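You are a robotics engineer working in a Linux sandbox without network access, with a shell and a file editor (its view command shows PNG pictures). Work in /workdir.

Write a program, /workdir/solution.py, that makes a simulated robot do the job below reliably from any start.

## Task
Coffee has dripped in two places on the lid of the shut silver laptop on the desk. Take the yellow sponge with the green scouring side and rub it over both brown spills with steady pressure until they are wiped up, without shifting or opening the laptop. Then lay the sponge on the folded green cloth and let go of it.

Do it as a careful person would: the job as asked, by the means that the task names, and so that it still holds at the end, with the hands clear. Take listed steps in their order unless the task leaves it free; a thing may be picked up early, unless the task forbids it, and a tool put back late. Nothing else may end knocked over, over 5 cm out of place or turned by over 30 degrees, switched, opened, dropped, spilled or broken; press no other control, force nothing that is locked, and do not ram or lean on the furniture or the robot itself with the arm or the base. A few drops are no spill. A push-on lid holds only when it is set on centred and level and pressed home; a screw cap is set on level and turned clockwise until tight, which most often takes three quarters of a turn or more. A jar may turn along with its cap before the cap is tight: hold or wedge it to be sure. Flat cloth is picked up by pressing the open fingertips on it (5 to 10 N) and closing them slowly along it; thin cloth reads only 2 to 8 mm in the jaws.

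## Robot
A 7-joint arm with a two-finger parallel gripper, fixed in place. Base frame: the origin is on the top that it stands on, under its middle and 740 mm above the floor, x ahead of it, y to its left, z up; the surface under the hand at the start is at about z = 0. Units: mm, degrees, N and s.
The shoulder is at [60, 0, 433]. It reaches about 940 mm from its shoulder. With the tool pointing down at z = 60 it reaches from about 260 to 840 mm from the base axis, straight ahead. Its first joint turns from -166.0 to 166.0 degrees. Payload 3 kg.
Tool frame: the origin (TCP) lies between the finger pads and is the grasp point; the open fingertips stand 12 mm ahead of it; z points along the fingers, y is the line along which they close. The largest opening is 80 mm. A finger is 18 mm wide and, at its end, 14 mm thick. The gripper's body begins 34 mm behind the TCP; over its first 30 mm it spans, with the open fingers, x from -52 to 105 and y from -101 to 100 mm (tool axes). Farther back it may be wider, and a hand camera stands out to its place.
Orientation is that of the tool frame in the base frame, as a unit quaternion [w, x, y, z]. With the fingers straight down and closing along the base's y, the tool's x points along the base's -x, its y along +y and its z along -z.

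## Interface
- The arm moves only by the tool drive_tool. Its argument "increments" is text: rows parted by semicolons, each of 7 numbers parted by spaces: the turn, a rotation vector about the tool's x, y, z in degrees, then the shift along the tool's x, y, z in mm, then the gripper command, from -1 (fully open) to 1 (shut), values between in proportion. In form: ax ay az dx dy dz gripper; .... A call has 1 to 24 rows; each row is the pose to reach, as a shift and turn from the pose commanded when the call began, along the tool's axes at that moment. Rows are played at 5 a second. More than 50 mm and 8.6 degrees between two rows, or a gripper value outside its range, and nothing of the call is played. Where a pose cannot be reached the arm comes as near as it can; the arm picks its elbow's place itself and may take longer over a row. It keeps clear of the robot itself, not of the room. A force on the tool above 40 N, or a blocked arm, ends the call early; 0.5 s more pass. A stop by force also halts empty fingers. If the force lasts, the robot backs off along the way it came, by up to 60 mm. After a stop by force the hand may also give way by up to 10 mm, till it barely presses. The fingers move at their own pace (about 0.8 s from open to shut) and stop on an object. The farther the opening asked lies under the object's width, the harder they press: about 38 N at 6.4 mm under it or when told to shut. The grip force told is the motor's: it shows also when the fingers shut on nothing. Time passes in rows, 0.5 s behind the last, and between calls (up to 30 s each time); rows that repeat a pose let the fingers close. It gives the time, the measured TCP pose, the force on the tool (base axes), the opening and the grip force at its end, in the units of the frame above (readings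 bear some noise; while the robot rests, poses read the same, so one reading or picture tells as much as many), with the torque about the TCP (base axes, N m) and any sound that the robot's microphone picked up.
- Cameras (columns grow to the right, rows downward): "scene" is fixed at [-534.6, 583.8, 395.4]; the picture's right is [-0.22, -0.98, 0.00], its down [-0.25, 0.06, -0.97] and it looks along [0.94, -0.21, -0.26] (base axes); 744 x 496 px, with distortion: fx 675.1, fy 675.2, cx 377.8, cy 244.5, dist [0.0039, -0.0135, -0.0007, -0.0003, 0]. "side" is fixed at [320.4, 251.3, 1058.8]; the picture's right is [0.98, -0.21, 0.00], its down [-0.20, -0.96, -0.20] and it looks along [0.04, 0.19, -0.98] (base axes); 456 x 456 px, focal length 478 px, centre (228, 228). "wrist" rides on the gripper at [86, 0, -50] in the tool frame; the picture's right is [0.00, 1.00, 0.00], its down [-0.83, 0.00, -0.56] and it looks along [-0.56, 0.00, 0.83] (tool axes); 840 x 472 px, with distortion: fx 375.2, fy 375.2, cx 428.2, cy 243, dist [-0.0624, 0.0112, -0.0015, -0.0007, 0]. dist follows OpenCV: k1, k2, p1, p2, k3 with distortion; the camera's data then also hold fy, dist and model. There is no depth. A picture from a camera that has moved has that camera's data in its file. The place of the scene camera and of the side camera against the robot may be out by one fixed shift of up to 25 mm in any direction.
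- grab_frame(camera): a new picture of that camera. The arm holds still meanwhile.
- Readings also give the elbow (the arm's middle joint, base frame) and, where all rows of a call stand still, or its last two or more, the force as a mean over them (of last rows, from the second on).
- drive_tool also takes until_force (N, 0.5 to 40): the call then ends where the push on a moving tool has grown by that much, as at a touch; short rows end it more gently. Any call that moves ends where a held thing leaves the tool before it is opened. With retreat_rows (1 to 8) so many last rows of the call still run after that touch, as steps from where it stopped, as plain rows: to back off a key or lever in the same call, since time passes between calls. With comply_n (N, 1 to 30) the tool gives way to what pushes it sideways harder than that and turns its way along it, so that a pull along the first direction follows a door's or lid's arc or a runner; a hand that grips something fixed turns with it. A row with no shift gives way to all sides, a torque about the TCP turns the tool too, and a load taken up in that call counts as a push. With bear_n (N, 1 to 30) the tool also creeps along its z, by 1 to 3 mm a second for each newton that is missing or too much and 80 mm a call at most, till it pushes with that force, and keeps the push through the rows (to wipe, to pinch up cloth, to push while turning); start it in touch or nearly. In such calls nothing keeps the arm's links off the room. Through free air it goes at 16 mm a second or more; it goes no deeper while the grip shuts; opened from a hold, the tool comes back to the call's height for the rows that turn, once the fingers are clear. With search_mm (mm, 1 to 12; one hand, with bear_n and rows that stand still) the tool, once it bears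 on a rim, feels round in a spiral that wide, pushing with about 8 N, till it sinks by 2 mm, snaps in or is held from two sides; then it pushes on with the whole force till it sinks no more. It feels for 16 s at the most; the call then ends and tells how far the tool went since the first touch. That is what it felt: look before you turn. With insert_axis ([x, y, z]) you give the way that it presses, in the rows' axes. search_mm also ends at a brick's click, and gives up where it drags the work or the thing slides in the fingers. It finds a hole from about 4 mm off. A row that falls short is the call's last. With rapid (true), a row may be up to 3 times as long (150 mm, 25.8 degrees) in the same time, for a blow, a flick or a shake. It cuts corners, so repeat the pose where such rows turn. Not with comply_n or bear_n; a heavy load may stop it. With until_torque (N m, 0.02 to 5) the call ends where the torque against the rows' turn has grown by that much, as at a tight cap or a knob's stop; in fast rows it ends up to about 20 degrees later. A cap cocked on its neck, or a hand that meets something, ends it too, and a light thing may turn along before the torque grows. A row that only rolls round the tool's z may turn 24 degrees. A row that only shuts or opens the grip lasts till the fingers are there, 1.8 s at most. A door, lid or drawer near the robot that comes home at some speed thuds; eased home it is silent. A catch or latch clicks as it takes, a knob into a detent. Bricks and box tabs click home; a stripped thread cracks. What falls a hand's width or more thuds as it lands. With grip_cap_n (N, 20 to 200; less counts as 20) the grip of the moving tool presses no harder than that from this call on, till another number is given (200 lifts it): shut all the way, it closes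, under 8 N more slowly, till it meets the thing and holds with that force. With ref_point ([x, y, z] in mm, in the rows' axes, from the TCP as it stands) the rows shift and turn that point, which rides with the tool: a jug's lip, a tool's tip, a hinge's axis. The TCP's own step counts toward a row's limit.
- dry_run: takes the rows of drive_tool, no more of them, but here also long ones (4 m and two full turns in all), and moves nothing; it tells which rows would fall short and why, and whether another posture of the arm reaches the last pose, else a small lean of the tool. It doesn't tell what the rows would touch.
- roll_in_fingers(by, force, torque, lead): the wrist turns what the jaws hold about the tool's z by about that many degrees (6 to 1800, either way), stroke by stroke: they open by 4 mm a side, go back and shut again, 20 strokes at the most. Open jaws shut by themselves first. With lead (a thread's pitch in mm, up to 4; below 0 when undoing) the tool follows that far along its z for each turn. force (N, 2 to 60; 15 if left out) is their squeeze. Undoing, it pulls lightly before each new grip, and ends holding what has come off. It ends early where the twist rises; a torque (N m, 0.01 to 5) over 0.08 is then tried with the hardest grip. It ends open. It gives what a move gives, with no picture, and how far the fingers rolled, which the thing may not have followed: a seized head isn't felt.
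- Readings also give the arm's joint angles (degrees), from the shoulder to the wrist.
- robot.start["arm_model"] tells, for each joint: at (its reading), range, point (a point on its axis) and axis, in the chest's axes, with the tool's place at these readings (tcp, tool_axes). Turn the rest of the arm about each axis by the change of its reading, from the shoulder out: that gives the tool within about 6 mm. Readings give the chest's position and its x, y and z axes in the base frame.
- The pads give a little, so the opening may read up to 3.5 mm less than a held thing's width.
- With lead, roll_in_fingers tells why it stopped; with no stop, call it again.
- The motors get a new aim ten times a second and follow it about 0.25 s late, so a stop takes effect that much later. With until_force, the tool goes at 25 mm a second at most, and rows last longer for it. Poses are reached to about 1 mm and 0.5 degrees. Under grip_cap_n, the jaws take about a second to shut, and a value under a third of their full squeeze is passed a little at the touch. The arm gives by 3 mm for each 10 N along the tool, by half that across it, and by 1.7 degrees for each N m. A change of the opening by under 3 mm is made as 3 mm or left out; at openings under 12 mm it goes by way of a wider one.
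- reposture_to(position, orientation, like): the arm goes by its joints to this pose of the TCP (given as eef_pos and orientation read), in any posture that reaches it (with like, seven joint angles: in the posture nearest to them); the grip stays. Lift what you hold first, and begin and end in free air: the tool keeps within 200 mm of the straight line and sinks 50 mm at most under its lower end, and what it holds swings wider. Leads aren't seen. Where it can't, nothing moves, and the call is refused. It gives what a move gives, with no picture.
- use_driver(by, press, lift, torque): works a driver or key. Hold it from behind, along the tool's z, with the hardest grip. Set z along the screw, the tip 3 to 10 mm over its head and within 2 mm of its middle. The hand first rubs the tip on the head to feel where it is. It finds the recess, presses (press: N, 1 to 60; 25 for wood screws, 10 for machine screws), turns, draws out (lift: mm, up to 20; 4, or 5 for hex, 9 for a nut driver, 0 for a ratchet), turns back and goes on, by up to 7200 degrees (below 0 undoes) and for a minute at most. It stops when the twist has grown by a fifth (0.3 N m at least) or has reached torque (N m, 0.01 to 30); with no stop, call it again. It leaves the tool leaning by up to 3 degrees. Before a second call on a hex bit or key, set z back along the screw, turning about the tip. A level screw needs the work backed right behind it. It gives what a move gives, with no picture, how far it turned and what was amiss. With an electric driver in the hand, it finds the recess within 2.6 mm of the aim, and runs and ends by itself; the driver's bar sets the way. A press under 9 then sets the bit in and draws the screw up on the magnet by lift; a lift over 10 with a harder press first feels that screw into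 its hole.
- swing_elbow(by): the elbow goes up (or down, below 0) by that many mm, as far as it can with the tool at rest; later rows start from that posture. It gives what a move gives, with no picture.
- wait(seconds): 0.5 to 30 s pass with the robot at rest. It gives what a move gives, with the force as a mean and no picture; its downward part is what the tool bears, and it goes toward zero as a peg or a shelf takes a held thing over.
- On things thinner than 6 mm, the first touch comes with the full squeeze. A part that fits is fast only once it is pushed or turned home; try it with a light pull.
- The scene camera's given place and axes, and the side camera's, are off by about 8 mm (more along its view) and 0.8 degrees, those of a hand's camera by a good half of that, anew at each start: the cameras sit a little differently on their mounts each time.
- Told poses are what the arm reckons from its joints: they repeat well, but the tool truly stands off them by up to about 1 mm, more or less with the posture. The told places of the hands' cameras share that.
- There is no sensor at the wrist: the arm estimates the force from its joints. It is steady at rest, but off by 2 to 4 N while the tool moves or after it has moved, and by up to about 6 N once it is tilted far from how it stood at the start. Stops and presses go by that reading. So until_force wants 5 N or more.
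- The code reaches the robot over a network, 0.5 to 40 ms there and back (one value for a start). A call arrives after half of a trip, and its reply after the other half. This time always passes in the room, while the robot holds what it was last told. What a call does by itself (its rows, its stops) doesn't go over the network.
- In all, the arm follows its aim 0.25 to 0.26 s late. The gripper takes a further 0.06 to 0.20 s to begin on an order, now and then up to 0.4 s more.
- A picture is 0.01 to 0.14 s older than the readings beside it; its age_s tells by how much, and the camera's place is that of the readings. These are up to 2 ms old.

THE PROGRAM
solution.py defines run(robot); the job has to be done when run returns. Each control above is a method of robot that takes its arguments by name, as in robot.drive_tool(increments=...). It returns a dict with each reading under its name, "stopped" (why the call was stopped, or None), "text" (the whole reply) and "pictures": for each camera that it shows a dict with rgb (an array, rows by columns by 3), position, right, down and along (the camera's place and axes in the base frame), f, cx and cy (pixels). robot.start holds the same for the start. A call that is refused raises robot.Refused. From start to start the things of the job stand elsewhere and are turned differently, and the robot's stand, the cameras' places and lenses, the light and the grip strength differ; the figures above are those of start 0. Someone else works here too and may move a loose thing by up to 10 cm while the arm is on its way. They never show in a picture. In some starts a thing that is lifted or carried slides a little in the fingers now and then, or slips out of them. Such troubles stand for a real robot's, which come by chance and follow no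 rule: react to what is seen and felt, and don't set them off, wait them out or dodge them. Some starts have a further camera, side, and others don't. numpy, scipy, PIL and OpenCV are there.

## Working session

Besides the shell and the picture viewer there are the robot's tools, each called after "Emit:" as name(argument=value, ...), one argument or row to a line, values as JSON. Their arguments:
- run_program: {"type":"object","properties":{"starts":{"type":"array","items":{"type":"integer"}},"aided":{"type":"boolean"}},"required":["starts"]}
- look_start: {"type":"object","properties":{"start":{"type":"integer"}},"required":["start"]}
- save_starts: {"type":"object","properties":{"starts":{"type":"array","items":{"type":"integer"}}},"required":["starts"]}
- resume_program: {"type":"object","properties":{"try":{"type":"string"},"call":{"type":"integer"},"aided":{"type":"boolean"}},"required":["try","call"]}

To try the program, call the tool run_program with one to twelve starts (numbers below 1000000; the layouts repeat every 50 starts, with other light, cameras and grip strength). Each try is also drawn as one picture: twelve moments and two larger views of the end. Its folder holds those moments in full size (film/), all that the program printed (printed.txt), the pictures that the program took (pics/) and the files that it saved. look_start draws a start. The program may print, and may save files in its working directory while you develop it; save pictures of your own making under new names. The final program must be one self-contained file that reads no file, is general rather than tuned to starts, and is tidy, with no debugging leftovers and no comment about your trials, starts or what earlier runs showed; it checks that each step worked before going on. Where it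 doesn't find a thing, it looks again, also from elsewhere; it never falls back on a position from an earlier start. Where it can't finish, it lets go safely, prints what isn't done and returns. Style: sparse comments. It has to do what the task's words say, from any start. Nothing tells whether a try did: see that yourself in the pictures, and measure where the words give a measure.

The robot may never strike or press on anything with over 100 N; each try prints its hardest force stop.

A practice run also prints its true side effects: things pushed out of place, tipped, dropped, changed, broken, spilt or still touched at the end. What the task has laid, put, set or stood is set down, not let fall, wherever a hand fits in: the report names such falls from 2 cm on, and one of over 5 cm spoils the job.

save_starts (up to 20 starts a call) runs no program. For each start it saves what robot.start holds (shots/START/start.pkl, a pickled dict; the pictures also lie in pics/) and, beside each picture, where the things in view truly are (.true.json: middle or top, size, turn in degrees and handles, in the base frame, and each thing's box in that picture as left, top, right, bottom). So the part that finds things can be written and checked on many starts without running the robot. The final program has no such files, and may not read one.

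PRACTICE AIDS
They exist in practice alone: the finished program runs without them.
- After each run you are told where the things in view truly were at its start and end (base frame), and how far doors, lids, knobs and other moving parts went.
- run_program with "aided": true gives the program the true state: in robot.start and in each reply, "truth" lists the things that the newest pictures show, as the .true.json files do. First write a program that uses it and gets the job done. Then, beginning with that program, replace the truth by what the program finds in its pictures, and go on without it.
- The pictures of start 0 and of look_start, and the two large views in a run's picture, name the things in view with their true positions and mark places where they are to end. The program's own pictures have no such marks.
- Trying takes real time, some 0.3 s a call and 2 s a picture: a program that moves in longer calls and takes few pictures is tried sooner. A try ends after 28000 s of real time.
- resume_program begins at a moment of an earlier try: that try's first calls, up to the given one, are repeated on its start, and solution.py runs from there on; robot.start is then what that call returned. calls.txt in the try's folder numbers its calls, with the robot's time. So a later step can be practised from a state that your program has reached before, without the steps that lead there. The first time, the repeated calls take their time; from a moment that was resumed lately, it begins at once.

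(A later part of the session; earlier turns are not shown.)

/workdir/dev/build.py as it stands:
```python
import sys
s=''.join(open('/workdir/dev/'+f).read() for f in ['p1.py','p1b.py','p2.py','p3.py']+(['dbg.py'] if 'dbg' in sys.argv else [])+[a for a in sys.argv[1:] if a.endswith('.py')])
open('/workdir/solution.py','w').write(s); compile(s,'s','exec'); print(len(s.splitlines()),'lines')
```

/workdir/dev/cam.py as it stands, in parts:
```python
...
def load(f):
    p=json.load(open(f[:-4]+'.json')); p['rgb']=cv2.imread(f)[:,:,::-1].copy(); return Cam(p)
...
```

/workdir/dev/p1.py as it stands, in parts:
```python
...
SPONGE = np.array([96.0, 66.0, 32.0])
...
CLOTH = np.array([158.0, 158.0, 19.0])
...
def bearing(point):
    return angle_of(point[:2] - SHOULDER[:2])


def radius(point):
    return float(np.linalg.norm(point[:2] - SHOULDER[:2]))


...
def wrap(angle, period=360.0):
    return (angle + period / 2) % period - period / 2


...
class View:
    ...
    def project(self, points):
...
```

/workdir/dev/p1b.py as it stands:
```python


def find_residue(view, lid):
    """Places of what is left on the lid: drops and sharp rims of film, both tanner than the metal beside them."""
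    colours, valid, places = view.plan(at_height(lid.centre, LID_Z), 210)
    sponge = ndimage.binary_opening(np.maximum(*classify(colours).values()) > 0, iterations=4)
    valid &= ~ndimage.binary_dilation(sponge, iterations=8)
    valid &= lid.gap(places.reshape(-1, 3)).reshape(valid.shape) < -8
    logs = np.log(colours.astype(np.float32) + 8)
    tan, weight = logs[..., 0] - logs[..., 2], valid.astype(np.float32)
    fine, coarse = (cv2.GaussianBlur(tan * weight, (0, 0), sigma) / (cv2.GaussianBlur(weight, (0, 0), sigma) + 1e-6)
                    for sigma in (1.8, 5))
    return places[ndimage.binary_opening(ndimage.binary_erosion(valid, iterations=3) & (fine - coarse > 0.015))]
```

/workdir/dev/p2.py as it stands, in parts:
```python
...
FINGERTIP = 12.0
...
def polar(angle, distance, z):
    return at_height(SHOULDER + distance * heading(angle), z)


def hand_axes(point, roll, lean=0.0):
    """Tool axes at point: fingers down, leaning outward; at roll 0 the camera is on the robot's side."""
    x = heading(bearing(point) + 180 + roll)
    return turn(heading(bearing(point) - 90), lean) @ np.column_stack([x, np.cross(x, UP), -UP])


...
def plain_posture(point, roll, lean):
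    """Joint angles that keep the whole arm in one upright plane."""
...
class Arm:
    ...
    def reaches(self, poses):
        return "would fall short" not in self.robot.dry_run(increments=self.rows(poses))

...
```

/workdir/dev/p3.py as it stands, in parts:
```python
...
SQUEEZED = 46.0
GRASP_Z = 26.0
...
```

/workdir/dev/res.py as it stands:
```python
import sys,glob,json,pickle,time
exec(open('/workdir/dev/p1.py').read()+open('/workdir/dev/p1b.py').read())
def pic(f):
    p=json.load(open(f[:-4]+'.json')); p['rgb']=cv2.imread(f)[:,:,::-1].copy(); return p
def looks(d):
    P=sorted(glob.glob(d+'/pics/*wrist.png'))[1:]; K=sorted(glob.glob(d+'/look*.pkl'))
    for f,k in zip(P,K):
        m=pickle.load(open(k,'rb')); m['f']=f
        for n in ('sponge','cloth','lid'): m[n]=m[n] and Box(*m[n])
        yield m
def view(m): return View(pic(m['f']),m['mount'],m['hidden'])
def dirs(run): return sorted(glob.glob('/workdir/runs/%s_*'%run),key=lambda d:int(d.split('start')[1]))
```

```bash
cd /workdir/runs && cat 011_start0/printed.txt; cut -c1-190 011_start0/log.txt | grep -v '^  t=' | cut -c1-130; echo; grep -v '^  t=' 011_start11/log.txt | cut -c1-150
```

```text
>> survey
LOOK 1 overviews sponge None cloth None
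LOOK 2 views_round sponge None cloth None
LOOK 3 views_round sponge None cloth None
LOOK 4 views_round sponge None cloth None
>> spot_sponge
<< spot_sponge  sponge [260.6 412.8  16. ] yaw -33.0 up 1.00 cloth [564.  691.4   9.5] yaw 4.4 up 1.00
<< survey  sponge [260.6 412.8  16. ] yaw -33.0 up 1.00 cloth [564.  691.4   9.5] yaw 4.4 up 1.00
LOOK 5 pick_up sponge [260.6 412.8  16. ] yaw -33.0 up 1.00 cloth [564.  691.4   9.5] yaw 4.4 up 1.00
>> spot_sponge
<< spot_sponge  sponge [259.3 411.5  16. ] yaw -33.0 up 1.00 cloth [564.  691.4   9.5] yaw 4.4 up 1.00
>> grasp
LOOK 6 grasp sponge [259.3 411.5  16. ] yaw -33.0 up 1.00 cloth [564.  691.4   9.5] yaw 4.4 up 1.00
>> spot_sponge
<< spot_sponge  sponge [258.6 411.6  16. ] yaw -33.0 up 1.00 cloth [564.  691.4   9.5] yaw 4.4 up 1.00
>> in_hand
LOOK 7 in_hand sponge None cloth [564.  691.4   9.5] yaw 4.4 up 1.00
<< in_hand True sponge None cloth [564.  691.4   9.5] yaw 4.4 up 1.00
<< grasp True sponge None cloth [564.  691.4   9.5] yaw 4.4 up 1.00
LOOK 8 view_of sponge None cloth [564.  691.4   9.5] yaw 4.4 up 1.00
>> rub [344.1 350.9  29. ] [392.7 300.5  29. ] 12
outward 0.0
>> press_on_lid
    TEXT clock: 43.9 | eef_pos: [344.6, 351.1, 51.1] | orientation: [-0.001, -0.394, 0.919, -0.001] | ft_force: [-0.8, -1.5, 5.4] 
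<< press_on_lid  sponge None cloth [564.  691.4   9.5] yaw 4.4 up 1.00
<< rub  sponge None cloth [564.  691.4   9.5] yaw 4.4 up 1.00
>> rub [417.1 275.3  29. ] [368.4 325.7  29. ] 22
outward 0.0
>> press_on_lid
<< press_on_lid  sponge None cloth [564.  691.4   9.5] yaw 4.4 up 1.00
<< rub  sponge None cloth [564.  691.4   9.5] yaw 4.4 up 1.00
>> rub [347.6 347.3  29. ] [396.2 296.9  29. ] 22
outward 0.0
>> press_on_lid
<< press_on_lid  sponge None cloth [564.  691.4   9.5] yaw 4.4 up 1.00
<< rub  sponge None cloth [564.  691.4   9.5] yaw 4.4 up 1.00
>> rub [399.7 293.3  29. ] [365.  329.3  29. ] 22
outward 0.0
>> press_on_lid
<< press_on_lid  sponge None cloth [564.  691.4   9.5] yaw 4.4 up 1.00
<< rub  sponge None cloth [564.  691.4   9.5] yaw 4.4 up 1.00
LOOK 9 view_of sponge None cloth [564.  691.4   9.5] yaw 4.4 up 1.00
LOOK 10 view_of sponge None cloth [564.  691.4   9.5] yaw 4.4 up 1.00
LOOK 11 view_of sponge None cloth [564.  691.4   9.5] yaw 4.4 up 1.00
>> rub [231.5 238.   29. ] [279.6 187.2  29. ] 12
outward 7.999999999999986
>> press_on_lid
<< press_on_lid  sponge None cloth [564.  691.4   9.5] yaw 4.4 up 1.00
<< rub  sponge None cloth [564.  691.4   9.5] yaw 4.4 up 1.00
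>> rub [303.7 161.8  29. ] [255.6 212.6  29. ] 22
outward 0.0
>> press_on_lid
<< press_on_lid  sponge None cloth [564.  691.4   9.5] yaw 4.4 up 1.00
<< rub  sponge None cloth [564.  691.4   9.5] yaw 4.4 up 1.00
>> rub [234.9 234.4  29. ] [283.1 183.6  29. ] 22
outward 16.00000000000002
>> press_on_lid
<< press_on_lid  sponge None cloth [564.  691.4   9.5] yaw 4.4 up 1.00
<< rub  sponge None cloth [564.  691.4   9.5] yaw 4.4 up 1.00
>> rub [286.5 179.9  29. ] [252.1 216.3  29. ] 22
outward 0.0
>> press_on_lid
<< press_on_lid  sponge None cloth [564.  691.4   9.5] yaw 4.4 up 1.00
<< rub  sponge None cloth [564.  691.4   9.5] yaw 4.4 up 1.00
LOOK 12 view_of sponge None cloth [564.  691.4   9.5] yaw 4.4 up 1.00
LOOK 13 view_of sponge None cloth [564.  691.4   9.5] yaw 4.4 up 1.00
>> lay_down
LOOK 14 come_to_cloth sponge None cloth [564.  691.4   9.5] yaw 4.4 up 1.00
LOOK 15 come_to_cloth sponge None cloth [563.  686.4   9.5] yaw 10.6 up 1.00
LOOK 16 lay_down sponge [549.  665.8  35. ] yaw 143.5 up 1.00 cloth [561.8 688.8   9.5] yaw 8.1 up 1.00
>> spot_sponge
<< spot_sponge  sponge [555.5 673.8  35. ] yaw 142.5 up 1.00 cloth [562.5 689.5   9.5] yaw 8.1 up 1.00
<< lay_down  sponge [555.5 673.8  35. ] yaw 142.5 up 1.00 cloth [562.5 689.5   9.5] yaw 8.1 up 1.00

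>> survey
LOOK 1 overviews sponge None cloth None
LOOK 2 views_round sponge None cloth None
LOOK 3 views_round sponge None cloth None
LOOK 4 views_round sponge None cloth None
>> spot_sponge
<< spot_sponge  sponge [447.3 508.5  16. ] yaw -44.0 up 1.00 cloth [558.8 714.3   9.5] yaw 65.6 up 1.00
<< survey  sponge [447.3 508.5  16. ] yaw -44.0 up 1.00 cloth [558.8 714.3   9.5] yaw 65.6 up 1.00
LOOK 5 pick_up sponge [447.3 508.5  16. ] yaw -44.0 up 1.00 cloth [558.8 714.3   9.5] yaw 65.6 up 1.00
>> spot_sponge
<< spot_sponge  sponge [445.5 504.4  16. ] yaw -44.0 up 1.00 cloth [555.8 710.3   9.5] yaw 66.2 up 1.00
>> grasp
LOOK 6 grasp sponge [445.5 504.4  16. ] yaw -44.0 up 1.00 cloth [555.8 710.3   9.5] yaw 66.2 up 1.00
>> spot_sponge
<< spot_sponge  sponge [445.3 504.1  16. ] yaw -44.0 up 1.00 cloth [558.8 710.3   9.5] yaw 66.9 up 1.00
>> in_hand
LOOK 7 in_hand sponge None cloth [558.8 710.3   9.5] yaw 66.9 up 1.00
<< in_hand True sponge None cloth [558.8 710.3   9.5] yaw 66.9 up 1.00
<< grasp True sponge None cloth [558.8 710.3   9.5] yaw 66.9 up 1.00
LOOK 8 view_of sponge None cloth [558.8 710.3   9.5] yaw 66.9 up 1.00
>> rub [343.8 351.1  29. ] [392.5 300.7  29. ] 12
outward 0.0
>> press_on_lid
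<< press_on_lid  sponge None cloth [558.8 710.3   9.5] yaw 66.9 up 1.00
<< rub  sponge None cloth [558.8 710.3   9.5] yaw 66.9 up 1.00
>> rub [416.8 275.6  29. ] [368.2 325.9  29. ] 22
outward 0.0
>> press_on_lid
<< press_on_lid  sponge None cloth [558.8 710.3   9.5] yaw 66.9 up 1.00
<< rub  sponge None cloth [558.8 710.3   9.5] yaw 66.9 up 1.00
>> rub [347.3 347.5  29. ] [396.  297.2  29. ] 22
outward 0.0
>> press_on_lid
<< press_on_lid  sponge None cloth [558.8 710.3   9.5] yaw 66.9 up 1.00
<< rub  sponge None cloth [558.8 710.3   9.5] yaw 66.9 up 1.00
>> rub [399.4 293.6  29. ] [364.7 329.5  29. ] 22
outward 0.0
>> press_on_lid
<< press_on_lid  sponge None cloth [558.8 710.3   9.5] yaw 66.9 up 1.00
<< rub  sponge None cloth [558.8 710.3   9.5] yaw 66.9 up 1.00
LOOK 9 view_of sponge None cloth [558.8 710.3   9.5] yaw 66.9 up 1.00
LOOK 10 view_of sponge None cloth [558.8 710.3   9.5] yaw 66.9 up 1.00
LOOK 11 view_of sponge None cloth [558.8 710.3   9.5] yaw 66.9 up 1.00
>> rub [231.2 238.9  29. ] [279.4 188.3  29. ] 12
outward 7.9999999999999964
>> press_on_lid
<< press_on_lid  sponge None cloth [558.8 710.3   9.5] yaw 66.9 up 1.00
<< rub  sponge None cloth [558.8 710.3   9.5] yaw 66.9 up 1.00
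>> rub [303.6 162.9  29. ] [255.3 213.6  29. ] 22
outward 0.0
>> press_on_lid
    TEXT clock: 119.3 | eef_pos: [303.6, 163.4, 52.6] | orientation: [-0.003, -0.347, 0.938, 0.0] | ft_force: [0.8, -0.8, 3.6] | moment: [-0.02, 0.13,
<< press_on_lid  sponge None cloth [558.8 710.3   9.5] yaw 66.9 up 1.00
<< rub  sponge None cloth [558.8 710.3   9.5] yaw 66.9 up 1.00
>> rub [234.6 235.3  29. ] [282.9 184.6  29. ] 22
outward 7.999999999999988
>> press_on_lid
<< press_on_lid  sponge None cloth [558.8 710.3   9.5] yaw 66.9 up 1.00
<< rub  sponge None cloth [558.8 710.3   9.5] yaw 66.9 up 1.00
>> rub [286.3 181.   29. ] [251.9 217.2  29. ] 22
outward 0.0
>> press_on_lid
    TEXT clock: 144.4 | eef_pos: [287.0, 182.2, 52.6] | orientation: [0.0, -0.371, 0.929, -0.004] | ft_force: [-1.1, 0.0, 3.4] | moment: [-0.05, -0.08
<< press_on_lid  sponge None cloth [558.8 710.3   9.5] yaw 66.9 up 1.00
<< rub  sponge None cloth [558.8 710.3   9.5] yaw 66.9 up 1.00
LOOK 12 view_of sponge None cloth [558.8 710.3   9.5] yaw 66.9 up 1.00
LOOK 13 view_of sponge None cloth [558.8 710.3   9.5] yaw 66.9 up 1.00
left 5 [-98.2   9.2  -1. ]
>> rub [175.9 206.9  28. ] [200.8 204.8  28. ] 18
outward 48.00000000000006
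>> press_on_lid
<< press_on_lid RAISED Slipped 
<< rub RAISED Slipped 
>> put_back
<< put_back  sponge None cloth [558.8 710.3   9.5] yaw 66.9 up 1.00
LOOK 14 overviews sponge None cloth [558.8 710.3   9.5] yaw 66.9 up 1.00
>> spot_sponge
<< spot_sponge  sponge [447.7 507.4  16. ] yaw -43.5 up 1.00 cloth [559.3 714.1   9.5] yaw -25.0 up 1.00
LOOK 15 pick_up sponge [447.7 507.4  16. ] yaw -43.5 up 1.00 cloth [559.3 714.1   9.5] yaw -25.0 up 1.00
>> spot_sponge
<< spot_sponge  sponge [445.7 503.9  16. ] yaw -45.0 up 1.00 cloth [555.7 710.4   9.5] yaw -24.4 up 1.00
>> grasp
LOOK 16 grasp sponge [445.7 503.9  16. ] yaw -45.0 up 1.00 cloth [555.7 710.4   9.5] yaw -24.4 up 1.00
>> spot_sponge
<< spot_sponge  sponge [445.7 503.4  16. ] yaw -45.0 up 1.00 cloth [558.7 710.4   9.5] yaw -23.1 up 1.00
>> in_hand
LOOK 17 in_hand sponge None cloth [558.7 710.4   9.5] yaw -23.1 up 1.00
<< in_hand True sponge None cloth [558.7 710.4   9.5] yaw -23.1 up 1.00
<< grasp True sponge None cloth [558.7 710.4   9.5] yaw -23.1 up 1.00
LOOK 18 view_of sponge None cloth [558.7 710.4   9.5] yaw -23.1 up 1.00
LOOK 19 view_of sponge None cloth [558.7 710.4   9.5] yaw -23.1 up 1.00
left 5 [-98.2   9.2  -1. ]
>> rub [175.9 206.9  28. ] [200.8 204.8  28. ] 18
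outward 48.00000000000006
>> press_on_lid
<< press_on_lid RAISED Slipped 
<< rub RAISED Slipped 
>> put_back
<< put_back  sponge None cloth [558.7 710.4   9.5] yaw -23.1 up 1.00
LOOK 20 overviews sponge None cloth [558.7 710.4   9.5] yaw -23.1 up 1.00
>> spot_sponge
<< spot_sponge  sponge [448.  508.6  16. ] yaw 137.0 up 1.00 cloth [559.7 714.4   9.5] yaw -23.8 up 1.00
LOOK 21 pick_up sponge [448.  508.6  16. ] yaw 137.0 up 1.00 cloth [559.7 714.4   9.5] yaw -23.8 up 1.00
>> spot_sponge
<< spot_sponge  sponge [446.5 503.6  16. ] yaw 135.0 up 1.00 cloth [555.8 709.8   9.5] yaw -24.4 up 1.00
>> grasp
LOOK 22 grasp sponge [446.5 503.6  16. ] yaw 135.0 up 1.00 cloth [555.8 709.8   9.5] yaw -24.4 up 1.00
>> spot_sponge
<< spot_sponge  sponge [446.3 503.9  16. ] yaw 135.5 up 1.00 cloth [558.8 709.8   9.5] yaw -23.1 up 1.00
>> in_hand
LOOK 23 in_hand sponge None cloth [558.8 709.8   9.5] yaw -23.1 up 1.00
<< in_hand True sponge None cloth [558.8 709.8   9.5] yaw -23.1 up 1.00
<< grasp True sponge None cloth [558.8 709.8   9.5] yaw -23.1 up 1.00
LOOK 24 view_of sponge None cloth [558.8 709.8   9.5] yaw -23.1 up 1.00
LOOK 25 view_of sponge None cloth [558.8 709.8   9.5] yaw -23.1 up 1.00
>> lay_down
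LOOK 26 come_to_cloth sponge None cloth [558.8 709.8   9.5] yaw -23.1 up 1.00
LOOK 27 come_to_cloth sponge None cloth [560.8 701.8   9.5] yaw -24.4 up 1.00
LOOK 28 lay_down sponge [539.8 671.6  35. ] yaw 144.5 up 1.00 cloth [561.8 706.8   9.5] yaw -23.8 up 1.00
>> spot_sponge
<< spot_sponge  sponge [542.8 670.1  35. ] yaw 143.0 up 1.00 cloth [558.9 701.8   9.5] yaw -22.5 up 1.00
<< lay_down  sponge [542.8 670.1  35. ] yaw 143.0 up 1.00 cloth [558.9 701.8   9.5] yaw -22.5 up 1.00
```

View /workdir/runs/011_start11/film.png

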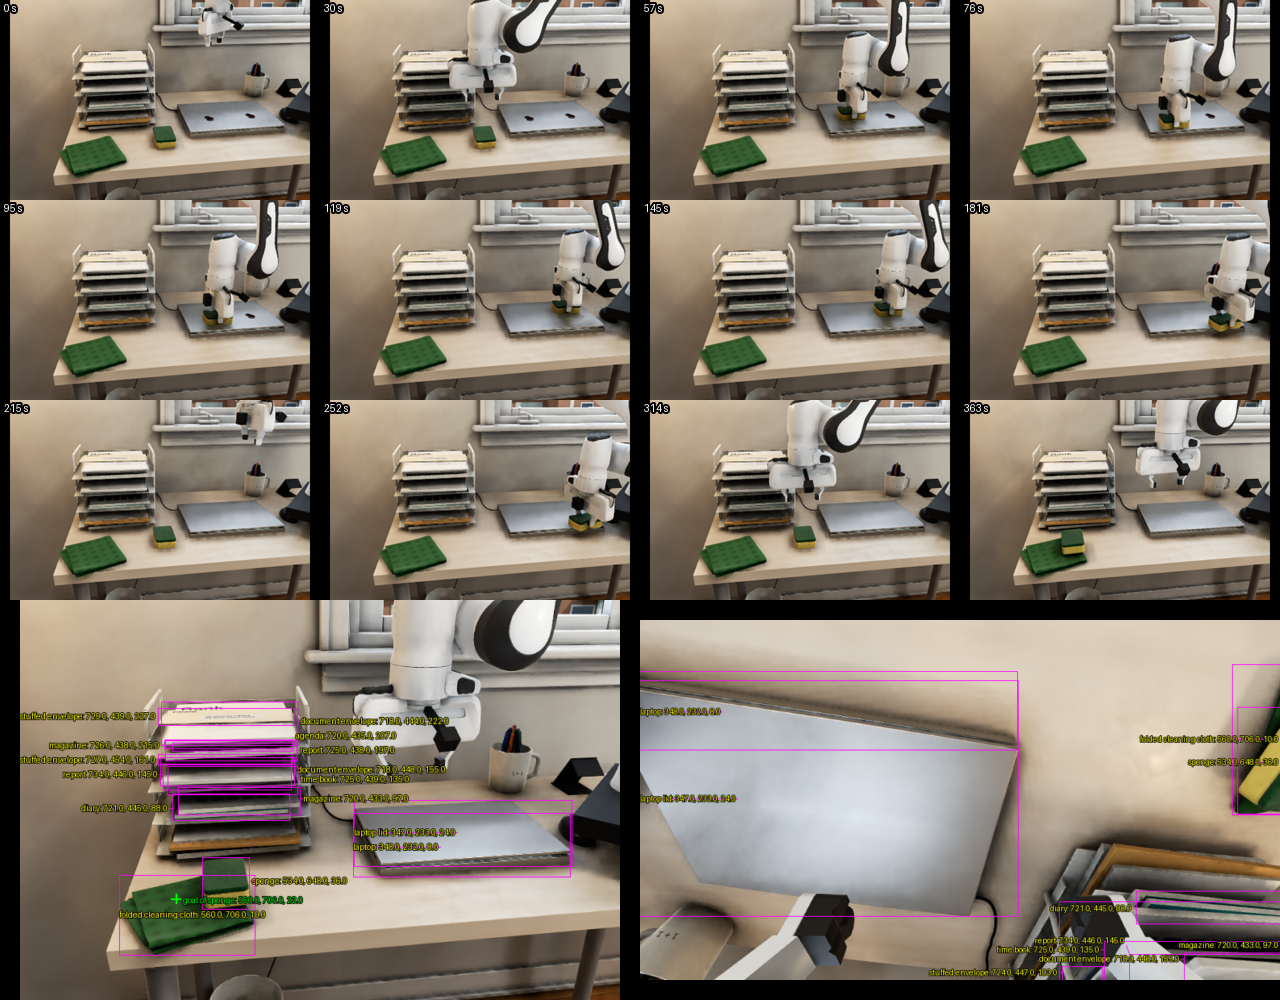

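```bash
cd /workdir/runs && grep -n -A22 '>> rub \[175.9' 011_start11/log.txt | head -30 | cut -c1-170; tail -22 011_start11/log.txt | cut -c1-170; cd ../dev; python3 - <<'E'
exec(open('res.py').read())
L=list(looks('/workdir/runs/011_start11'))
ims=[]
for k in (11,12,27):
    m=L[k]; v=view(m); im=v.rgb[:,:,::-1].copy()
    if k<20:
        for p in find_residue(v,m['lid']): cv2.circle(im,tuple(v.project(p).astype(int).tolist()),8,(0,0,255),1)
    ims.append(im)
ims.append(cv2.imread(L[26]['f']))
cv2.imwrite('m.png',np.vstack([np.hstack(ims[:2]),np.hstack(ims[2:])]))
E
```

```text
147:>> rub [175.9 206.9  28. ] [200.8 204.8  28. ] 18
148-outward 48.00000000000006
149-  t=160.2 do/wipe/rub/go/travel [202.4, 248.2, 87.1] F [-0.3, -1.4, 0.3] w 46.9 4.9 q [ 64  24  -5 169  -8 -13   9]  
150->> press_on_lid
151-  t=161.6 do/wipe/rub/press_on_lid/shift [202.1, 248.2, 70.2] F [-1.1, -1.3, 1.8] w 46.9 5.2 q [ 64  29  -5 167  -8 -16   9]  
152-  t=162.6 do/wipe/rub/press_on_lid/push [202.1, 248.2, 70.3] F [-1.1, -1.3, 1.7] w 46.9 4.5 q [ 64  29  -5 167  -8 -16   9]  
153-  t=164.1 do/wipe/rub/press_on_lid/shift [202.1, 248.0, 55.7] F [-2.0, -1.4, 3.1] w 47.0 5.0 q [ 64  33  -5 165  -7 -18   9]  
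154-  t=165.1 do/wipe/rub/press_on_lid/push [202.0, 247.9, 55.6] F [-2.1, -1.4, 3.2] w 47.0 5.0 q [ 64  33  -5 165  -7 -18   9]  
155-  t=166.0 do/wipe/rub/press_on_lid/shift [202.0, 247.9, 55.7] F [-2.1, -1.4, 3.2] w 47.0 4.7 q [ 64  33  -5 165  -7 -18   9]  
156-  t=167.0 do/wipe/rub/press_on_lid/push [202.0, 247.9, 55.7] F [-2.1, -1.3, 3.1] w 47.0 4.5 q [ 64  33  -5 165  -7 -18   9]  
157-  t=167.9 do/wipe/rub/press_on_lid/shift [202.0, 247.9, 55.7] F [-2.0, -1.4, 3.1] w 47.0 4.9 q [ 64  33  -5 165  -7 -18   9]  
158-  t=169.0 do/wipe/rub/press_on_lid/push [202.0, 247.9, 55.7] F [-2.1, -1.3, 3.1] w 47.0 5.3 q [ 64  33  -5 165  -7 -18   9]  
159-  t=169.9 do/wipe/rub/press_on_lid/shift [202.0, 247.9, 55.7] F [-2.1, -1.3, 3.2] w 47.0 4.5 q [ 64  33  -5 165  -7 -18   9]  
160-  t=170.9 do/wipe/rub/press_on_lid/push [202.0, 247.9, 55.7] F [-2.1, -1.3, 3.2] w 47.0 5.1 q [ 64  33  -5 165  -7 -18   9]  
161-  t=171.8 do/wipe/rub/press_on_lid/shift [202.0, 247.9, 55.7] F [-2.2, -1.4, 3.1] w 47.0 4.7 q [ 64  33  -5 165  -7 -18   9]  
162-  t=172.8 do/wipe/rub/press_on_lid/push [202.0, 247.9, 55.7] F [-2.2, -1.3, 3.1] w 47.0 4.3 q [ 64  33  -5 165  -7 -18   9]  
163-  t=173.7 do/wipe/rub/press_on_lid/shift [202.0, 247.9, 55.7] F [-2.0, -1.3, 3.1] w 47.0 4.6 q [ 64  33  -5 165  -7 -18   9]  
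164-  t=174.7 do/wipe/rub/press_on_lid/push [202.0, 247.9, 55.7] F [-2.1, -1.4, 3.1] w 47.0 4.9 q [ 64  33  -5 165  -7 -18   9]  
165-  t=175.7 do/wipe/rub/press_on_lid/shift [202.0, 247.9, 55.7] F [-2.1, -1.3, 3.1] w 47.0 4.5 q [ 64  33  -5 165  -7 -18   9]  
166-  t=176.7 do/wipe/rub/press_on_lid/push [202.0, 247.9, 55.7] F [-2.1, -1.4, 3.1] w 47.0 4.7 q [ 64  33  -5 165  -7 -18   9]  
167-  t=177.6 do/wipe/rub/press_on_lid/shift [202.0, 247.9, 55.7] F [-2.1, -1.3, 3.0] w 47.0 4.7 q [ 64  33  -5 165  -7 -18   9]  
168-  t=178.6 do/wipe/rub/press_on_lid/push [202.0, 247.9, 55.7] F [-2.1, -1.2, 3.1] w 47.0 5.2 q [ 64  33  -5 165  -7 -18   9]  
169-  t=179.5 do/wipe/rub/press_on_lid/shift [202.0, 247.9, 55.7] F [-2.2, -1.3, 3.2] w 47.0 4.9 q [ 64  33  -5 165  -7 -18   9]  
--
218:>> rub [175.9 206.9  28. ] [200.8 204.8  28. ] 18
219-outward 48.00000000000006
220-  t=246.6 do/wipe/rub/go/travel [202.3, 247.5, 88.1] F [0.7, 1.0, 1.9] w 47.0 4.8 q [ 66  24  -8 169 -13 -14  13]  
221->> press_on_lid
222-  t=247.9 do/wipe/rub/press_on_lid/shift [201.7, 247.7, 69.3] F [-0.3, -1.3, 2.5] w 47.0 5.3 q [ 66  30  -8 167 -12 -17  13]  
223-  t=248.9 do/wipe/rub/press_on_lid/push [201.8, 247.6, 69.3] F [-0.4, -1.2, 2.4] w 47.0 4.5 q [ 66  30  -8 167 -12 -17  13]  
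<< in_hand True sponge None cloth [558.8 709.8   9.5] yaw -23.1 up 1.00
<< grasp True sponge None cloth [558.8 709.8   9.5] yaw -23.1 up 1.00
  t=329.7 do/wipe/residue/view_of/go/travel [301.6, 232.9, 200.3] F [1.2, 0.7, 0.5] w 47.0 4.7 q [ 35  -2   9 161   1  30   0]  
LOOK 24 view_of sponge None cloth [558.8 709.8   9.5] yaw -23.1 up 1.00
  t=330.9 do/wipe/residue/view_of/go/travel [339.4, 265.3, 200.0] F [0.0, -1.4, -0.6] w 47.0 5.2 q [ 34   5   9 152  -2  33   1]  
LOOK 25 view_of sponge None cloth [558.8 709.8   9.5] yaw -23.1 up 1.00
>> lay_down
  t=334.3 do/lay_down/come_to_cloth/go/travel [335.8, 393.9, 125.0] F [-0.8, -1.5, 1.3] w 47.0 4.9 q [ 58  26  -2 139   3  15  88]  
  t=345.9 do/lay_down/come_to_cloth/go/travel [491.5, 612.5, 124.5] F [0.2, -1.3, 0.6] w 47.0 5.1 q [56 60 -2 70  3 50 89]  
LOOK 26 come_to_cloth sponge None cloth [558.8 709.8   9.5] yaw -23.1 up 1.00
  t=350.4 do/lay_down/come_to_cloth/go/travel [539.4, 671.2, 82.1] F [-1.4, 0.1, 1.1] w 47.0 4.9 q [56 75 -2 55  3 30 89]  
LOOK 27 come_to_cloth sponge None cloth [560.8 701.8   9.5] yaw -24.4 up 1.00
  t=353.8 do/lay_down/shift [539.8, 671.6, 52.4] F [0.3, 0.6, 1.9] w 47.0 4.6 q [56 81 -2 49  3 30 89]  
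  t=355.3 do/lay_down/set_opening [539.6, 671.5, 51.7] F [0.6, 1.1, 0.4] w 80.0 0.0 q [56 81 -2 49  3 30 89]  
  t=357.2 do/lay_down/shift [539.7, 671.7, 106.9] F [0.2, -0.3, -0.4] w 80.0 0.0 q [56 71 -2 59  3 30 88]  
  t=358.7 do/lay_down/go/travel [487.1, 597.7, 169.8] F [-0.3, -0.5, -1.4] w 80.0 0.1 q [56 52 -3 78  3 50 88]  
LOOK 28 lay_down sponge [539.8 671.6  35. ] yaw 144.5 up 1.00 cloth [561.8 706.8   9.5] yaw -23.8 up 1.00
>> spot_sponge
<< spot_sponge  sponge [542.8 670.1  35. ] yaw 143.0 up 1.00 cloth [558.9 701.8   9.5] yaw -22.5 up 1.00
<< lay_down  sponge [542.8 670.1  35. ] yaw 143.0 up 1.00 cloth [558.9 701.8   9.5] yaw -22.5 up 1.00
  t=362.5 draw_back/go/travel [351.7, 406.2, 170.9] F [1.0, 0.3, 0.9] w 80.0 0.0 q [ 58  21  -3 137   3  23  88]  
  t=363.4 rise/shift [351.4, 406.7, 199.9] F [-0.2, -0.4, 0.3] w 80.0 0.1 q [ 58  16  -4 137   2  27  89]  
```

View /workdir/dev/m.png

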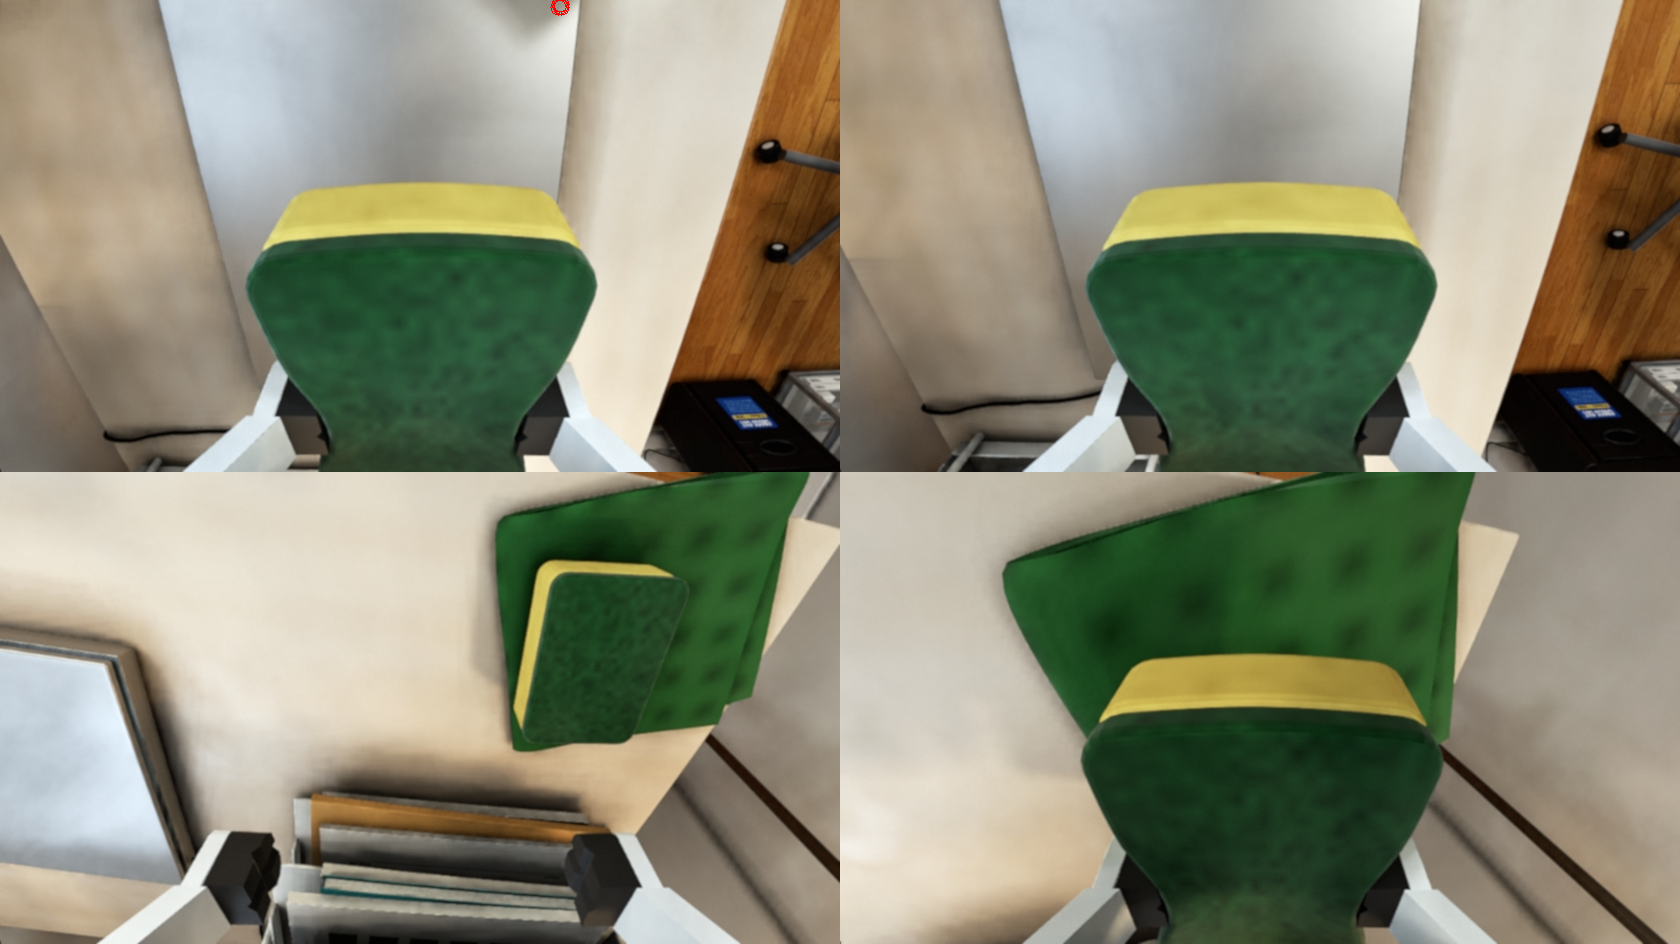

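```bash
cd /workdir/runs && tail -12 011_start11/calls.txt | cut -c1-150; cd ../dev; cat > x2.py <<'E'
def run(robot):
    for k in range(6):
        r = robot.grab_frame(camera="scene")
        t = r["truth"]
        t = t if isinstance(t, list) else t.get("things", t)
        for x in (t if isinstance(t, list) else t.get("scene", [])):
            if x["name"].startswith(("sponge", "folded")): L(r["clock"], {k: v for k, v in x.items() if k not in ("box", "handles")})
        robot.wait(seconds=3)
E
python3 build.py dbg x2.py; python3 -c "
import json,glob
f=glob.glob('/workdir/shots/11/**/*scene*.true.json',recursive=True)[0]; print(str(json.load(open(f)))[:600])"
```

```text
232 334.3 s drive_tool
233 345.9 s drive_tool
234 345.9 s grab_frame
235 350.4 s drive_tool
236 350.4 s grab_frame
237 353.8 s drive_tool
238 355.3 s drive_tool
239 357.2 s drive_tool
240 358.7 s drive_tool
241 358.8 s grab_frame
242 362.5 s drive_tool
243 363.4 s drive_tool
919 lines
{'time_s': 0.0, 'things': [{'name': 'sponge', 'centre': [444.0, 505.0, 16.0], 'corners': [[497.0, 495.0, 3.0], [433.0, 558.0, 17.0], [391.0, 515.0, 3.0], [455.0, 452.0, 3.0]], 'top_z': 32.0, 'box': [354, 312, 412, 370]}, {'name': 'folded cleaning cloth', 'centre': [561.0, 707.0, 10.0], 'size': [161.0, 168.0, 20.0], 'yaw': 156.0, 'tilt': 0, 'foot_top_z': [-1.0, 21.0], 'box': [122, 337, 289, 441]}, {'name': 'desk window left crank', 'centre': [599.0, -12.0, 365.0], 'handles': [[612.0, 17.0, 385.0]], 'moves': 'turns', 'axis': [-0.35, 0.35, 0.87], 'pivot': [590.0, -38.0, 345.0], 'now': 0.0, 'shut_
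```

Emit:
resume_program(
  try="011_start11",
  call=239,
  aided=true,
)

```text
start 11: the program crashed; ended at 357 s after 1 calls; force stops 0; side effects: none; picture: runs/012_start11/film.png
truly, at the start (base frame, mm): sponge middle [444.0, 505.0, 16.0]; folded cleaning cloth middle [561.0, 707.0, 10.0], turned 156.0 degrees; desk window left crank middle [599.0, -12.0, 365.0], turned to 0.0 degrees (shut 0.0, open 1440.0); laptop lid middle [347.0, 233.0, 24.0], turned to -0.0 degrees (shut 0.0, open 125.0); laptop middle [348.0, 232.0, 8.0], turned -135.0 degrees; pencil middle [363.0, -84.0, 82.0], turned -90.0 degrees; ballpoint pen middle [381.0, -91.0, 78.0], turned -150.0 degrees; ballpoint pen middle [346.0, -93.0, 78.0], turned -30.0 degrees; ballpoint pen middle [382.0, -111.0, 78.0], turned 150.0 degrees; pencil middle [365.0, -121.0, 82.0], turned 90.0 degrees; ballpoint pen middle [347.0, -114.0, 78.0], turned 30.0 degrees; pen mug middle [352.0, -114.0, 52.0], turned -45.0 degrees; agenda middle [720.0, 435.0, 207.0], turned -134.0 degrees; document envelope middle [718.0, 444.0, 222.0], turned -134.0 degrees; magazine middle [726.0, 438.0, 215.0], turned -134.0 degrees; stuffed envelope middle [729.0, 439.0, 227.0], turned -138.0 degrees
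truly, at the end (base frame, mm): sponge middle [541.0, 673.0, 36.0]; folded cleaning cloth middle [560.0, 706.0, 10.0], turned 156.0 degrees; document envelope middle [718.0, 448.0, 155.0], turned -136.0 degrees; diary middle [721.0, 445.0, 88.0], turned -135.0 degrees; stuffed envelope middle [727.0, 454.0, 161.0], turned -132.0 degrees; document envelope middle [717.0, 442.0, 35.0], turned -135.0 degrees; time book middle [725.0, 439.0, 135.0], turned -133.0 degrees; magazine middle [720.0, 433.0, 97.0], turned -133.0 degrees; report middle [732.0, 441.0, 77.0], turned -136.0 degrees; report middle [726.0, 443.0, 41.0], turned -133.0 degrees; cash book middle [726.0, 444.0, 26.0], turned -135.0 degrees; report middle [721.0, 443.0, 16.0], turned -133.0 degrees; report middle [725.0, 438.0, 197.0], turned -133.0 degrees; document envelope middle [718.0, 444.0, 222.0], turned -134.0 degrees; agenda middle [720.0, 435.0, 207.0], turned -134.0 degrees; magazine middle [726.0, 438.0, 215.0], turned -134.0 degrees
truly, parts that move: desk window left crank turns from 0 (shut) to 1440 (open) degrees: 0 at the start, 0 to 0 on the way, 0 at the end; laptop lid turns from 0 (shut) to 125 (open) degrees: -0 at the start, -0 to -0 on the way, -0 at the end
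Traceback (most recent call last):
  File "solution.py", line 918, in run
    if x["name"].startswith(("sponge", "folded")): L(r["clock"], {k: v for k, v in x.items() if k not in ("box", "handles")})
                                                     ~^^^^^^^^^
KeyError: 'clock'
```

```bash
cd /workdir/dev; cat > x2.py <<'E'
def run(robot):
    for k in range(8):
        r = robot.grab_frame(camera="scene")
        t = r["truth"]
        t = t if isinstance(t, list) else t.get("things", t)
        for x in (t if isinstance(t, list) else t.get("scene", [])):
            if x["name"].startswith(("sponge",)): L(k, {k: v for k, v in x.items() if k not in ("box", "handles")})
        robot.wait(seconds=2)
E
python3 build.py dbg x2.py
```

```text
919 lines
```

Emit:
resume_program(
  try="011_start11",
  call=239,
  aided=true,
)

```text
start 11: the program ran to its end; ended at 378 s after 16 calls; force stops 0; side effects: none; picture: runs/013_start11/film.png
truly, at the start (base frame, mm): sponge middle [444.0, 505.0, 16.0]; folded cleaning cloth middle [561.0, 707.0, 10.0], turned 156.0 degrees; desk window left crank middle [599.0, -12.0, 365.0], turned to 0.0 degrees (shut 0.0, open 1440.0); laptop lid middle [347.0, 233.0, 24.0], turned to -0.0 degrees (shut 0.0, open 125.0); laptop middle [348.0, 232.0, 8.0], turned -135.0 degrees; pencil middle [363.0, -84.0, 82.0], turned -90.0 degrees; ballpoint pen middle [381.0, -91.0, 78.0], turned -150.0 degrees; ballpoint pen middle [346.0, -93.0, 78.0], turned -30.0 degrees; ballpoint pen middle [382.0, -111.0, 78.0], turned 150.0 degrees; pencil middle [365.0, -121.0, 82.0], turned 90.0 degrees; ballpoint pen middle [347.0, -114.0, 78.0], turned 30.0 degrees; pen mug middle [352.0, -114.0, 52.0], turned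 -45.0 degrees; agenda middle [720.0, 435.0, 207.0], turned -134.0 degrees; document envelope middle [718.0, 444.0, 222.0], turned -134.0 degrees; magazine middle [726.0, 438.0, 215.0], turned -134.0 degrees; stuffed envelope middle [729.0, 439.0, 227.0], turned -138.0 degrees
truly, at the end (base frame, mm): sponge middle [535.0, 644.0, 36.0]; folded cleaning cloth middle [560.0, 706.0, 10.0], turned 156.0 degrees; document envelope middle [718.0, 448.0, 155.0], turned -136.0 degrees; diary middle [721.0, 445.0, 88.0], turned -135.0 degrees; stuffed envelope middle [727.0, 454.0, 161.0], turned -132.0 degrees; document envelope middle [717.0, 442.0, 35.0], turned -135.0 degrees; time book middle [725.0, 439.0, 135.0], turned -133.0 degrees; magazine middle [720.0, 433.0, 97.0], turned -133.0 degrees; report middle [732.0, 441.0, 77.0], turned -136.0 degrees; report middle [726.0, 443.0, 41.0], turned -133.0 degrees; cash book middle [726.0, 444.0, 26.0], turned -135.0 degrees; report middle [721.0, 443.0, 16.0], turned -133.0 degrees; report middle [725.0, 438.0, 197.0], turned -133.0 degrees; document envelope middle [718.0, 444.0, 222.0], turned -134.0 degrees; agenda middle [720.0, 435.0, 207.0], turned -134.0 degrees; magazine middle [726.0, 438.0, 215.0], turned -134.0 degrees
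truly, parts that move: desk window left crank turns from 0 (shut) to 1440 (open) degrees: 0 at the start, 0 to 0 on the way, 0 at the end; laptop lid turns from 0 (shut) to 125 (open) degrees: -0 at the start, -0 to -0 on the way, -0 at the end
```

```bash
cd /workdir/runs; cat 013*/log.txt
```

```text
0 {'name': 'sponge', 'centre': [541.0, 673.0, 36.0], 'corners': [[595.0, 671.0, 37.0], [522.0, 724.0, 49.0], [487.0, 676.0, 49.0], [559.0, 623.0, 49.0]], 'top_z': 52.0}
1 {'name': 'sponge', 'centre': [539.0, 666.0, 36.0], 'corners': [[593.0, 663.0, 49.0], [521.0, 717.0, 49.0], [485.0, 669.0, 23.0], [557.0, 615.0, 23.0]], 'top_z': 52.0}
2 {'name': 'sponge', 'centre': [536.0, 654.0, 36.0], 'corners': [[589.0, 649.0, 23.0], [520.0, 705.0, 23.0], [482.0, 658.0, 49.0], [552.0, 602.0, 49.0]], 'top_z': 52.0}
3 {'name': 'sponge', 'centre': [535.0, 644.0, 36.0], 'corners': [[588.0, 637.0, 23.0], [521.0, 697.0, 49.0], [481.0, 652.0, 49.0], [548.0, 592.0, 49.0]], 'top_z': 52.0}
4 {'name': 'sponge', 'centre': [535.0, 644.0, 36.0], 'corners': [[588.0, 637.0, 23.0], [521.0, 697.0, 49.0], [481.0, 652.0, 49.0], [548.0, 592.0, 49.0]], 'top_z': 52.0}
5 {'name': 'sponge', 'centre': [535.0, 644.0, 36.0], 'corners': [[588.0, 637.0, 23.0], [521.0, 697.0, 49.0], [481.0, 652.0, 49.0], [548.0, 592.0, 49.0]], 'top_z': 52.0}
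6 {'name': 'sponge', 'centre': [535.0, 644.0, 36.0], 'corners': [[588.0, 637.0, 23.0], [521.0, 697.0, 49.0], [481.0, 652.0, 49.0], [548.0, 592.0, 49.0]], 'top_z': 52.0}
7 {'name': 'sponge', 'centre': [535.0, 644.0, 36.0], 'corners': [[588.0, 637.0, 23.0], [521.0, 697.0, 49.0], [481.0, 652.0, 49.0], [548.0, 592.0, 49.0]], 'top_z': 52.0}
```

```bash
cd /workdir/dev; cat cam.py | head -30; python3 - <<'E'
exec(open('res.py').read())
import json
out=[]
for i in range(40):
    T={}
    for f in glob.glob('/workdir/shots/%d/**/*.true.json'%i,recursive=True):
        for t in json.load(open(f))['things']: T[t['name']]=t
    c=T.get('folded cleaning cloth'); s=T.get('sponge')
    if c: out.append((round(radius(np.array(c['centre']))),i,round(bearing(np.array(c['centre']))),round(wrap(c['yaw']-bearing(np.array(c['centre'])),90))))
print(sorted(out))
E
```

```text
import numpy as np, cv2, json, pickle, glob
class Cam:
    def __init__(s,p):
        s.rgb=p.get('rgb'); s.o=np.array(p['position'],float)
        s.R=np.array([p['right'],p['down'],p['along']],float)
        s.K=np.array([[p['f'],0,p['cx']],[0,p.get('fy',p['f']),p['cy']],[0,0,1.]])
        s.d=np.array(p.get('dist',np.zeros(5)),float)
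    def rays(s,px):
        n=cv2.undistortPoints(np.array(px,float).reshape(-1,1,2),s.K,s.d).reshape(-1,2)
        return np.c_[n,np.ones(len(n))]@s.R
    def hit(s,px,z):
        r=s.rays(px); return s.o+r*((z-s.o[2])/r[:,2])[:,None]
    def proj(s,P):
        c=(np.array(P,float).reshape(-1,3)-s.o)@s.R.T
        return cv2.projectPoints(c,np.zeros(3),np.zeros(3),s.K,s.d)[0].reshape(-1,2)
    def ortho(s,z,o,ex,ey,w,h,res=1.):
        X,Y=np.meshgrid(np.arange(w)*res,np.arange(h)*res)
        P=np.array([o[0],o[1],z])+X[...,None]*np.r_[ex,0]+Y[...,None]*np.r_[ey,0]
        c=(P-s.o)@s.R.T; zc=np.maximum(c[...,2],1e-3); x=c[...,0]/zc;y=c[...,1]/zc;r2=x*x+y*y
        k1,k2,p1,p2,k3=s.d; g=1+k1*r2+k2*r2*r2
        u=s.K[0,0]*(x*g+2*p1*x*y+p2*(r2+2*x*x))+s.K[0,2]; v=s.K[1,1]*(y*g+p1*(r2+2*y*y)+2*p2*x*y)+s.K[1,2]
        u[(r2>2.5)|(c[...,2]<1)]=-10
        return cv2.remap(s.rgb,u.astype('f4'),v.astype('f4'),cv2.INTER_LINEAR)
def load(f):
    p=json.load(open(f[:-4]+'.json')); p['rgb']=cv2.imread(f)[:,:,::-1].copy(); return Cam(p)
def start(i): return pickle.load(open(f'/workdir/shots/{i}/start.pkl','rb'))
def truth(i):
    T={}
    for f in glob.glob(f'/workdir/shots/{i}/pics/*.true.json'):
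        for t in json.load(open(f))['things']: T[t['name']]=t
[(691, 16, 3, -7), (696, 12, 56, -37), (700, 2, 51, -9), (708, 37, 54, -40), (717, 25, 52, 17), (717, 30, 50, -6), (742, 35, 52, -20), (747, 18, 56, -2), (747, 32, 50, 18), (748, 20, 55, -11), (754, 22, 52, 39), (754, 38, 55, 26), (756, 39, 52, 26), (759, 15, 50, -9), (769, 23, 55, 25), (770, 28, 51, -20), (778, 24, 55, -22), (781, 27, 54, 3), (786, 33, 51, 13), (787, 4, 51, -27), (788, 34, 50, 0), (791, 13, 52, 9), (808, 31, 49, -29), (821, 8, 49, 3), (823, 14, 53, 8), (823, 21, 51, 12), (825, 5, 51, 21), (835, 10, 50, -44), (841, 9, 51, -19), (843, 26, 53, 24), (847, 17, 51, -34), (848, 29, 51, -7), (850, 1, 50, -3), (854, 0, 54, 44), (856, 6, 54, -26), (862, 3, 53, -35), (862, 19, 49, -6), (862, 36, 3, -5), (866, 7, 49, -8), (867, 11, 55, 11)]
```

```bash
cd /workdir/dev; cat > x2.py <<'E'
def run(robot):
    arm = Arm(robot); arm.opening = SQUEEZED
    b = bearing(arm.position)
    for lean in (0, 10, 15, 20, 25, 30, 35, 40):
        sin, cos = np.sin(np.radians(lean)), np.cos(np.radians(lean))
        z = CLOTH[2] + max(GRASP_Z * cos + SPONGE[1] / 2 * sin - 4, FINGERTIP * cos + 54 * sin + 3)
        best = None
        for r in range(770, 900, 4):
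            p = polar(b, r, z)
            if not arm.reaches([(p, hand_axes(p, -90, lean))]): break
            best = r
        L(lean, round(z), best, np.round(plain_posture(polar(b, best or 770, z), -90, lean)))
E
python3 build.py dbg x2.py
```

```text
923 lines
```

Emit:
resume_program(
  try="011_start11",
  call=235,
)

```text
start 11: the program ran to its end; ended at 352 s after 152 calls; force stops 0; side effects: sponge is still touched; picture: runs/014_start11/film.png
truly, at the start (base frame, mm): sponge middle [444.0, 505.0, 16.0]; folded cleaning cloth middle [561.0, 707.0, 10.0], turned 156.0 degrees; desk window left crank middle [599.0, -12.0, 365.0], turned to 0.0 degrees (shut 0.0, open 1440.0); laptop lid middle [347.0, 233.0, 24.0], turned to -0.0 degrees (shut 0.0, open 125.0); laptop middle [348.0, 232.0, 8.0], turned -135.0 degrees; pencil middle [363.0, -84.0, 82.0], turned -90.0 degrees; ballpoint pen middle [381.0, -91.0, 78.0], turned -150.0 degrees; ballpoint pen middle [346.0, -93.0, 78.0], turned -30.0 degrees; ballpoint pen middle [382.0, -111.0, 78.0], turned 150.0 degrees; pencil middle [365.0, -121.0, 82.0], turned 90.0 degrees; ballpoint pen middle [347.0, -114.0, 78.0], turned 30.0 degrees; pen mug middle [352.0, -114.0, 52.0], turned -45.0 degrees; agenda middle [720.0, 435.0, 207.0], turned -134.0 degrees; document envelope middle [718.0, 444.0, 222.0], turned -134.0 degrees; magazine middle [726.0, 438.0, 215.0], turned -134.0 degrees; stuffed envelope middle [729.0, 439.0, 227.0], turned -138.0 degrees
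truly, at the end (base frame, mm): sponge middle [540.0, 675.0, 70.0]; folded cleaning cloth middle [561.0, 707.0, 10.0], turned 156.0 degrees; diary middle [721.0, 445.0, 88.0], turned -135.0 degrees; document envelope middle [717.0, 442.0, 35.0], turned -135.0 degrees; document envelope middle [718.0, 448.0, 155.0], turned -136.0 degrees; stuffed envelope middle [727.0, 454.0, 161.0], turned -132.0 degrees; report middle [726.0, 443.0, 41.0], turned -133.0 degrees; report middle [721.0, 443.0, 16.0], turned -133.0 degrees; cash book middle [726.0, 444.0, 26.0], turned -135.0 degrees; magazine middle [720.0, 433.0, 97.0], turned -133.0 degrees; time book middle [725.0, 439.0, 135.0], turned -133.0 degrees; report middle [734.0, 446.0, 145.0], turned -133.0 degrees; report middle [725.0, 438.0, 197.0], turned -133.0 degrees; document envelope middle [718.0, 444.0, 222.0], turned -134.0 degrees; agenda middle [720.0, 435.0, 207.0], turned -134.0 degrees; magazine middle [726.0, 438.0, 215.0], turned -134.0 degrees
truly, parts that move: desk window left crank turns from 0 (shut) to 1440 (open) degrees: 0 at the start, 0 to 0 on the way, 0 at the end; laptop lid turns from 0 (shut) to 125 (open) degrees: -0 at the start, -0 to -0 on the way, -0 at the end
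```

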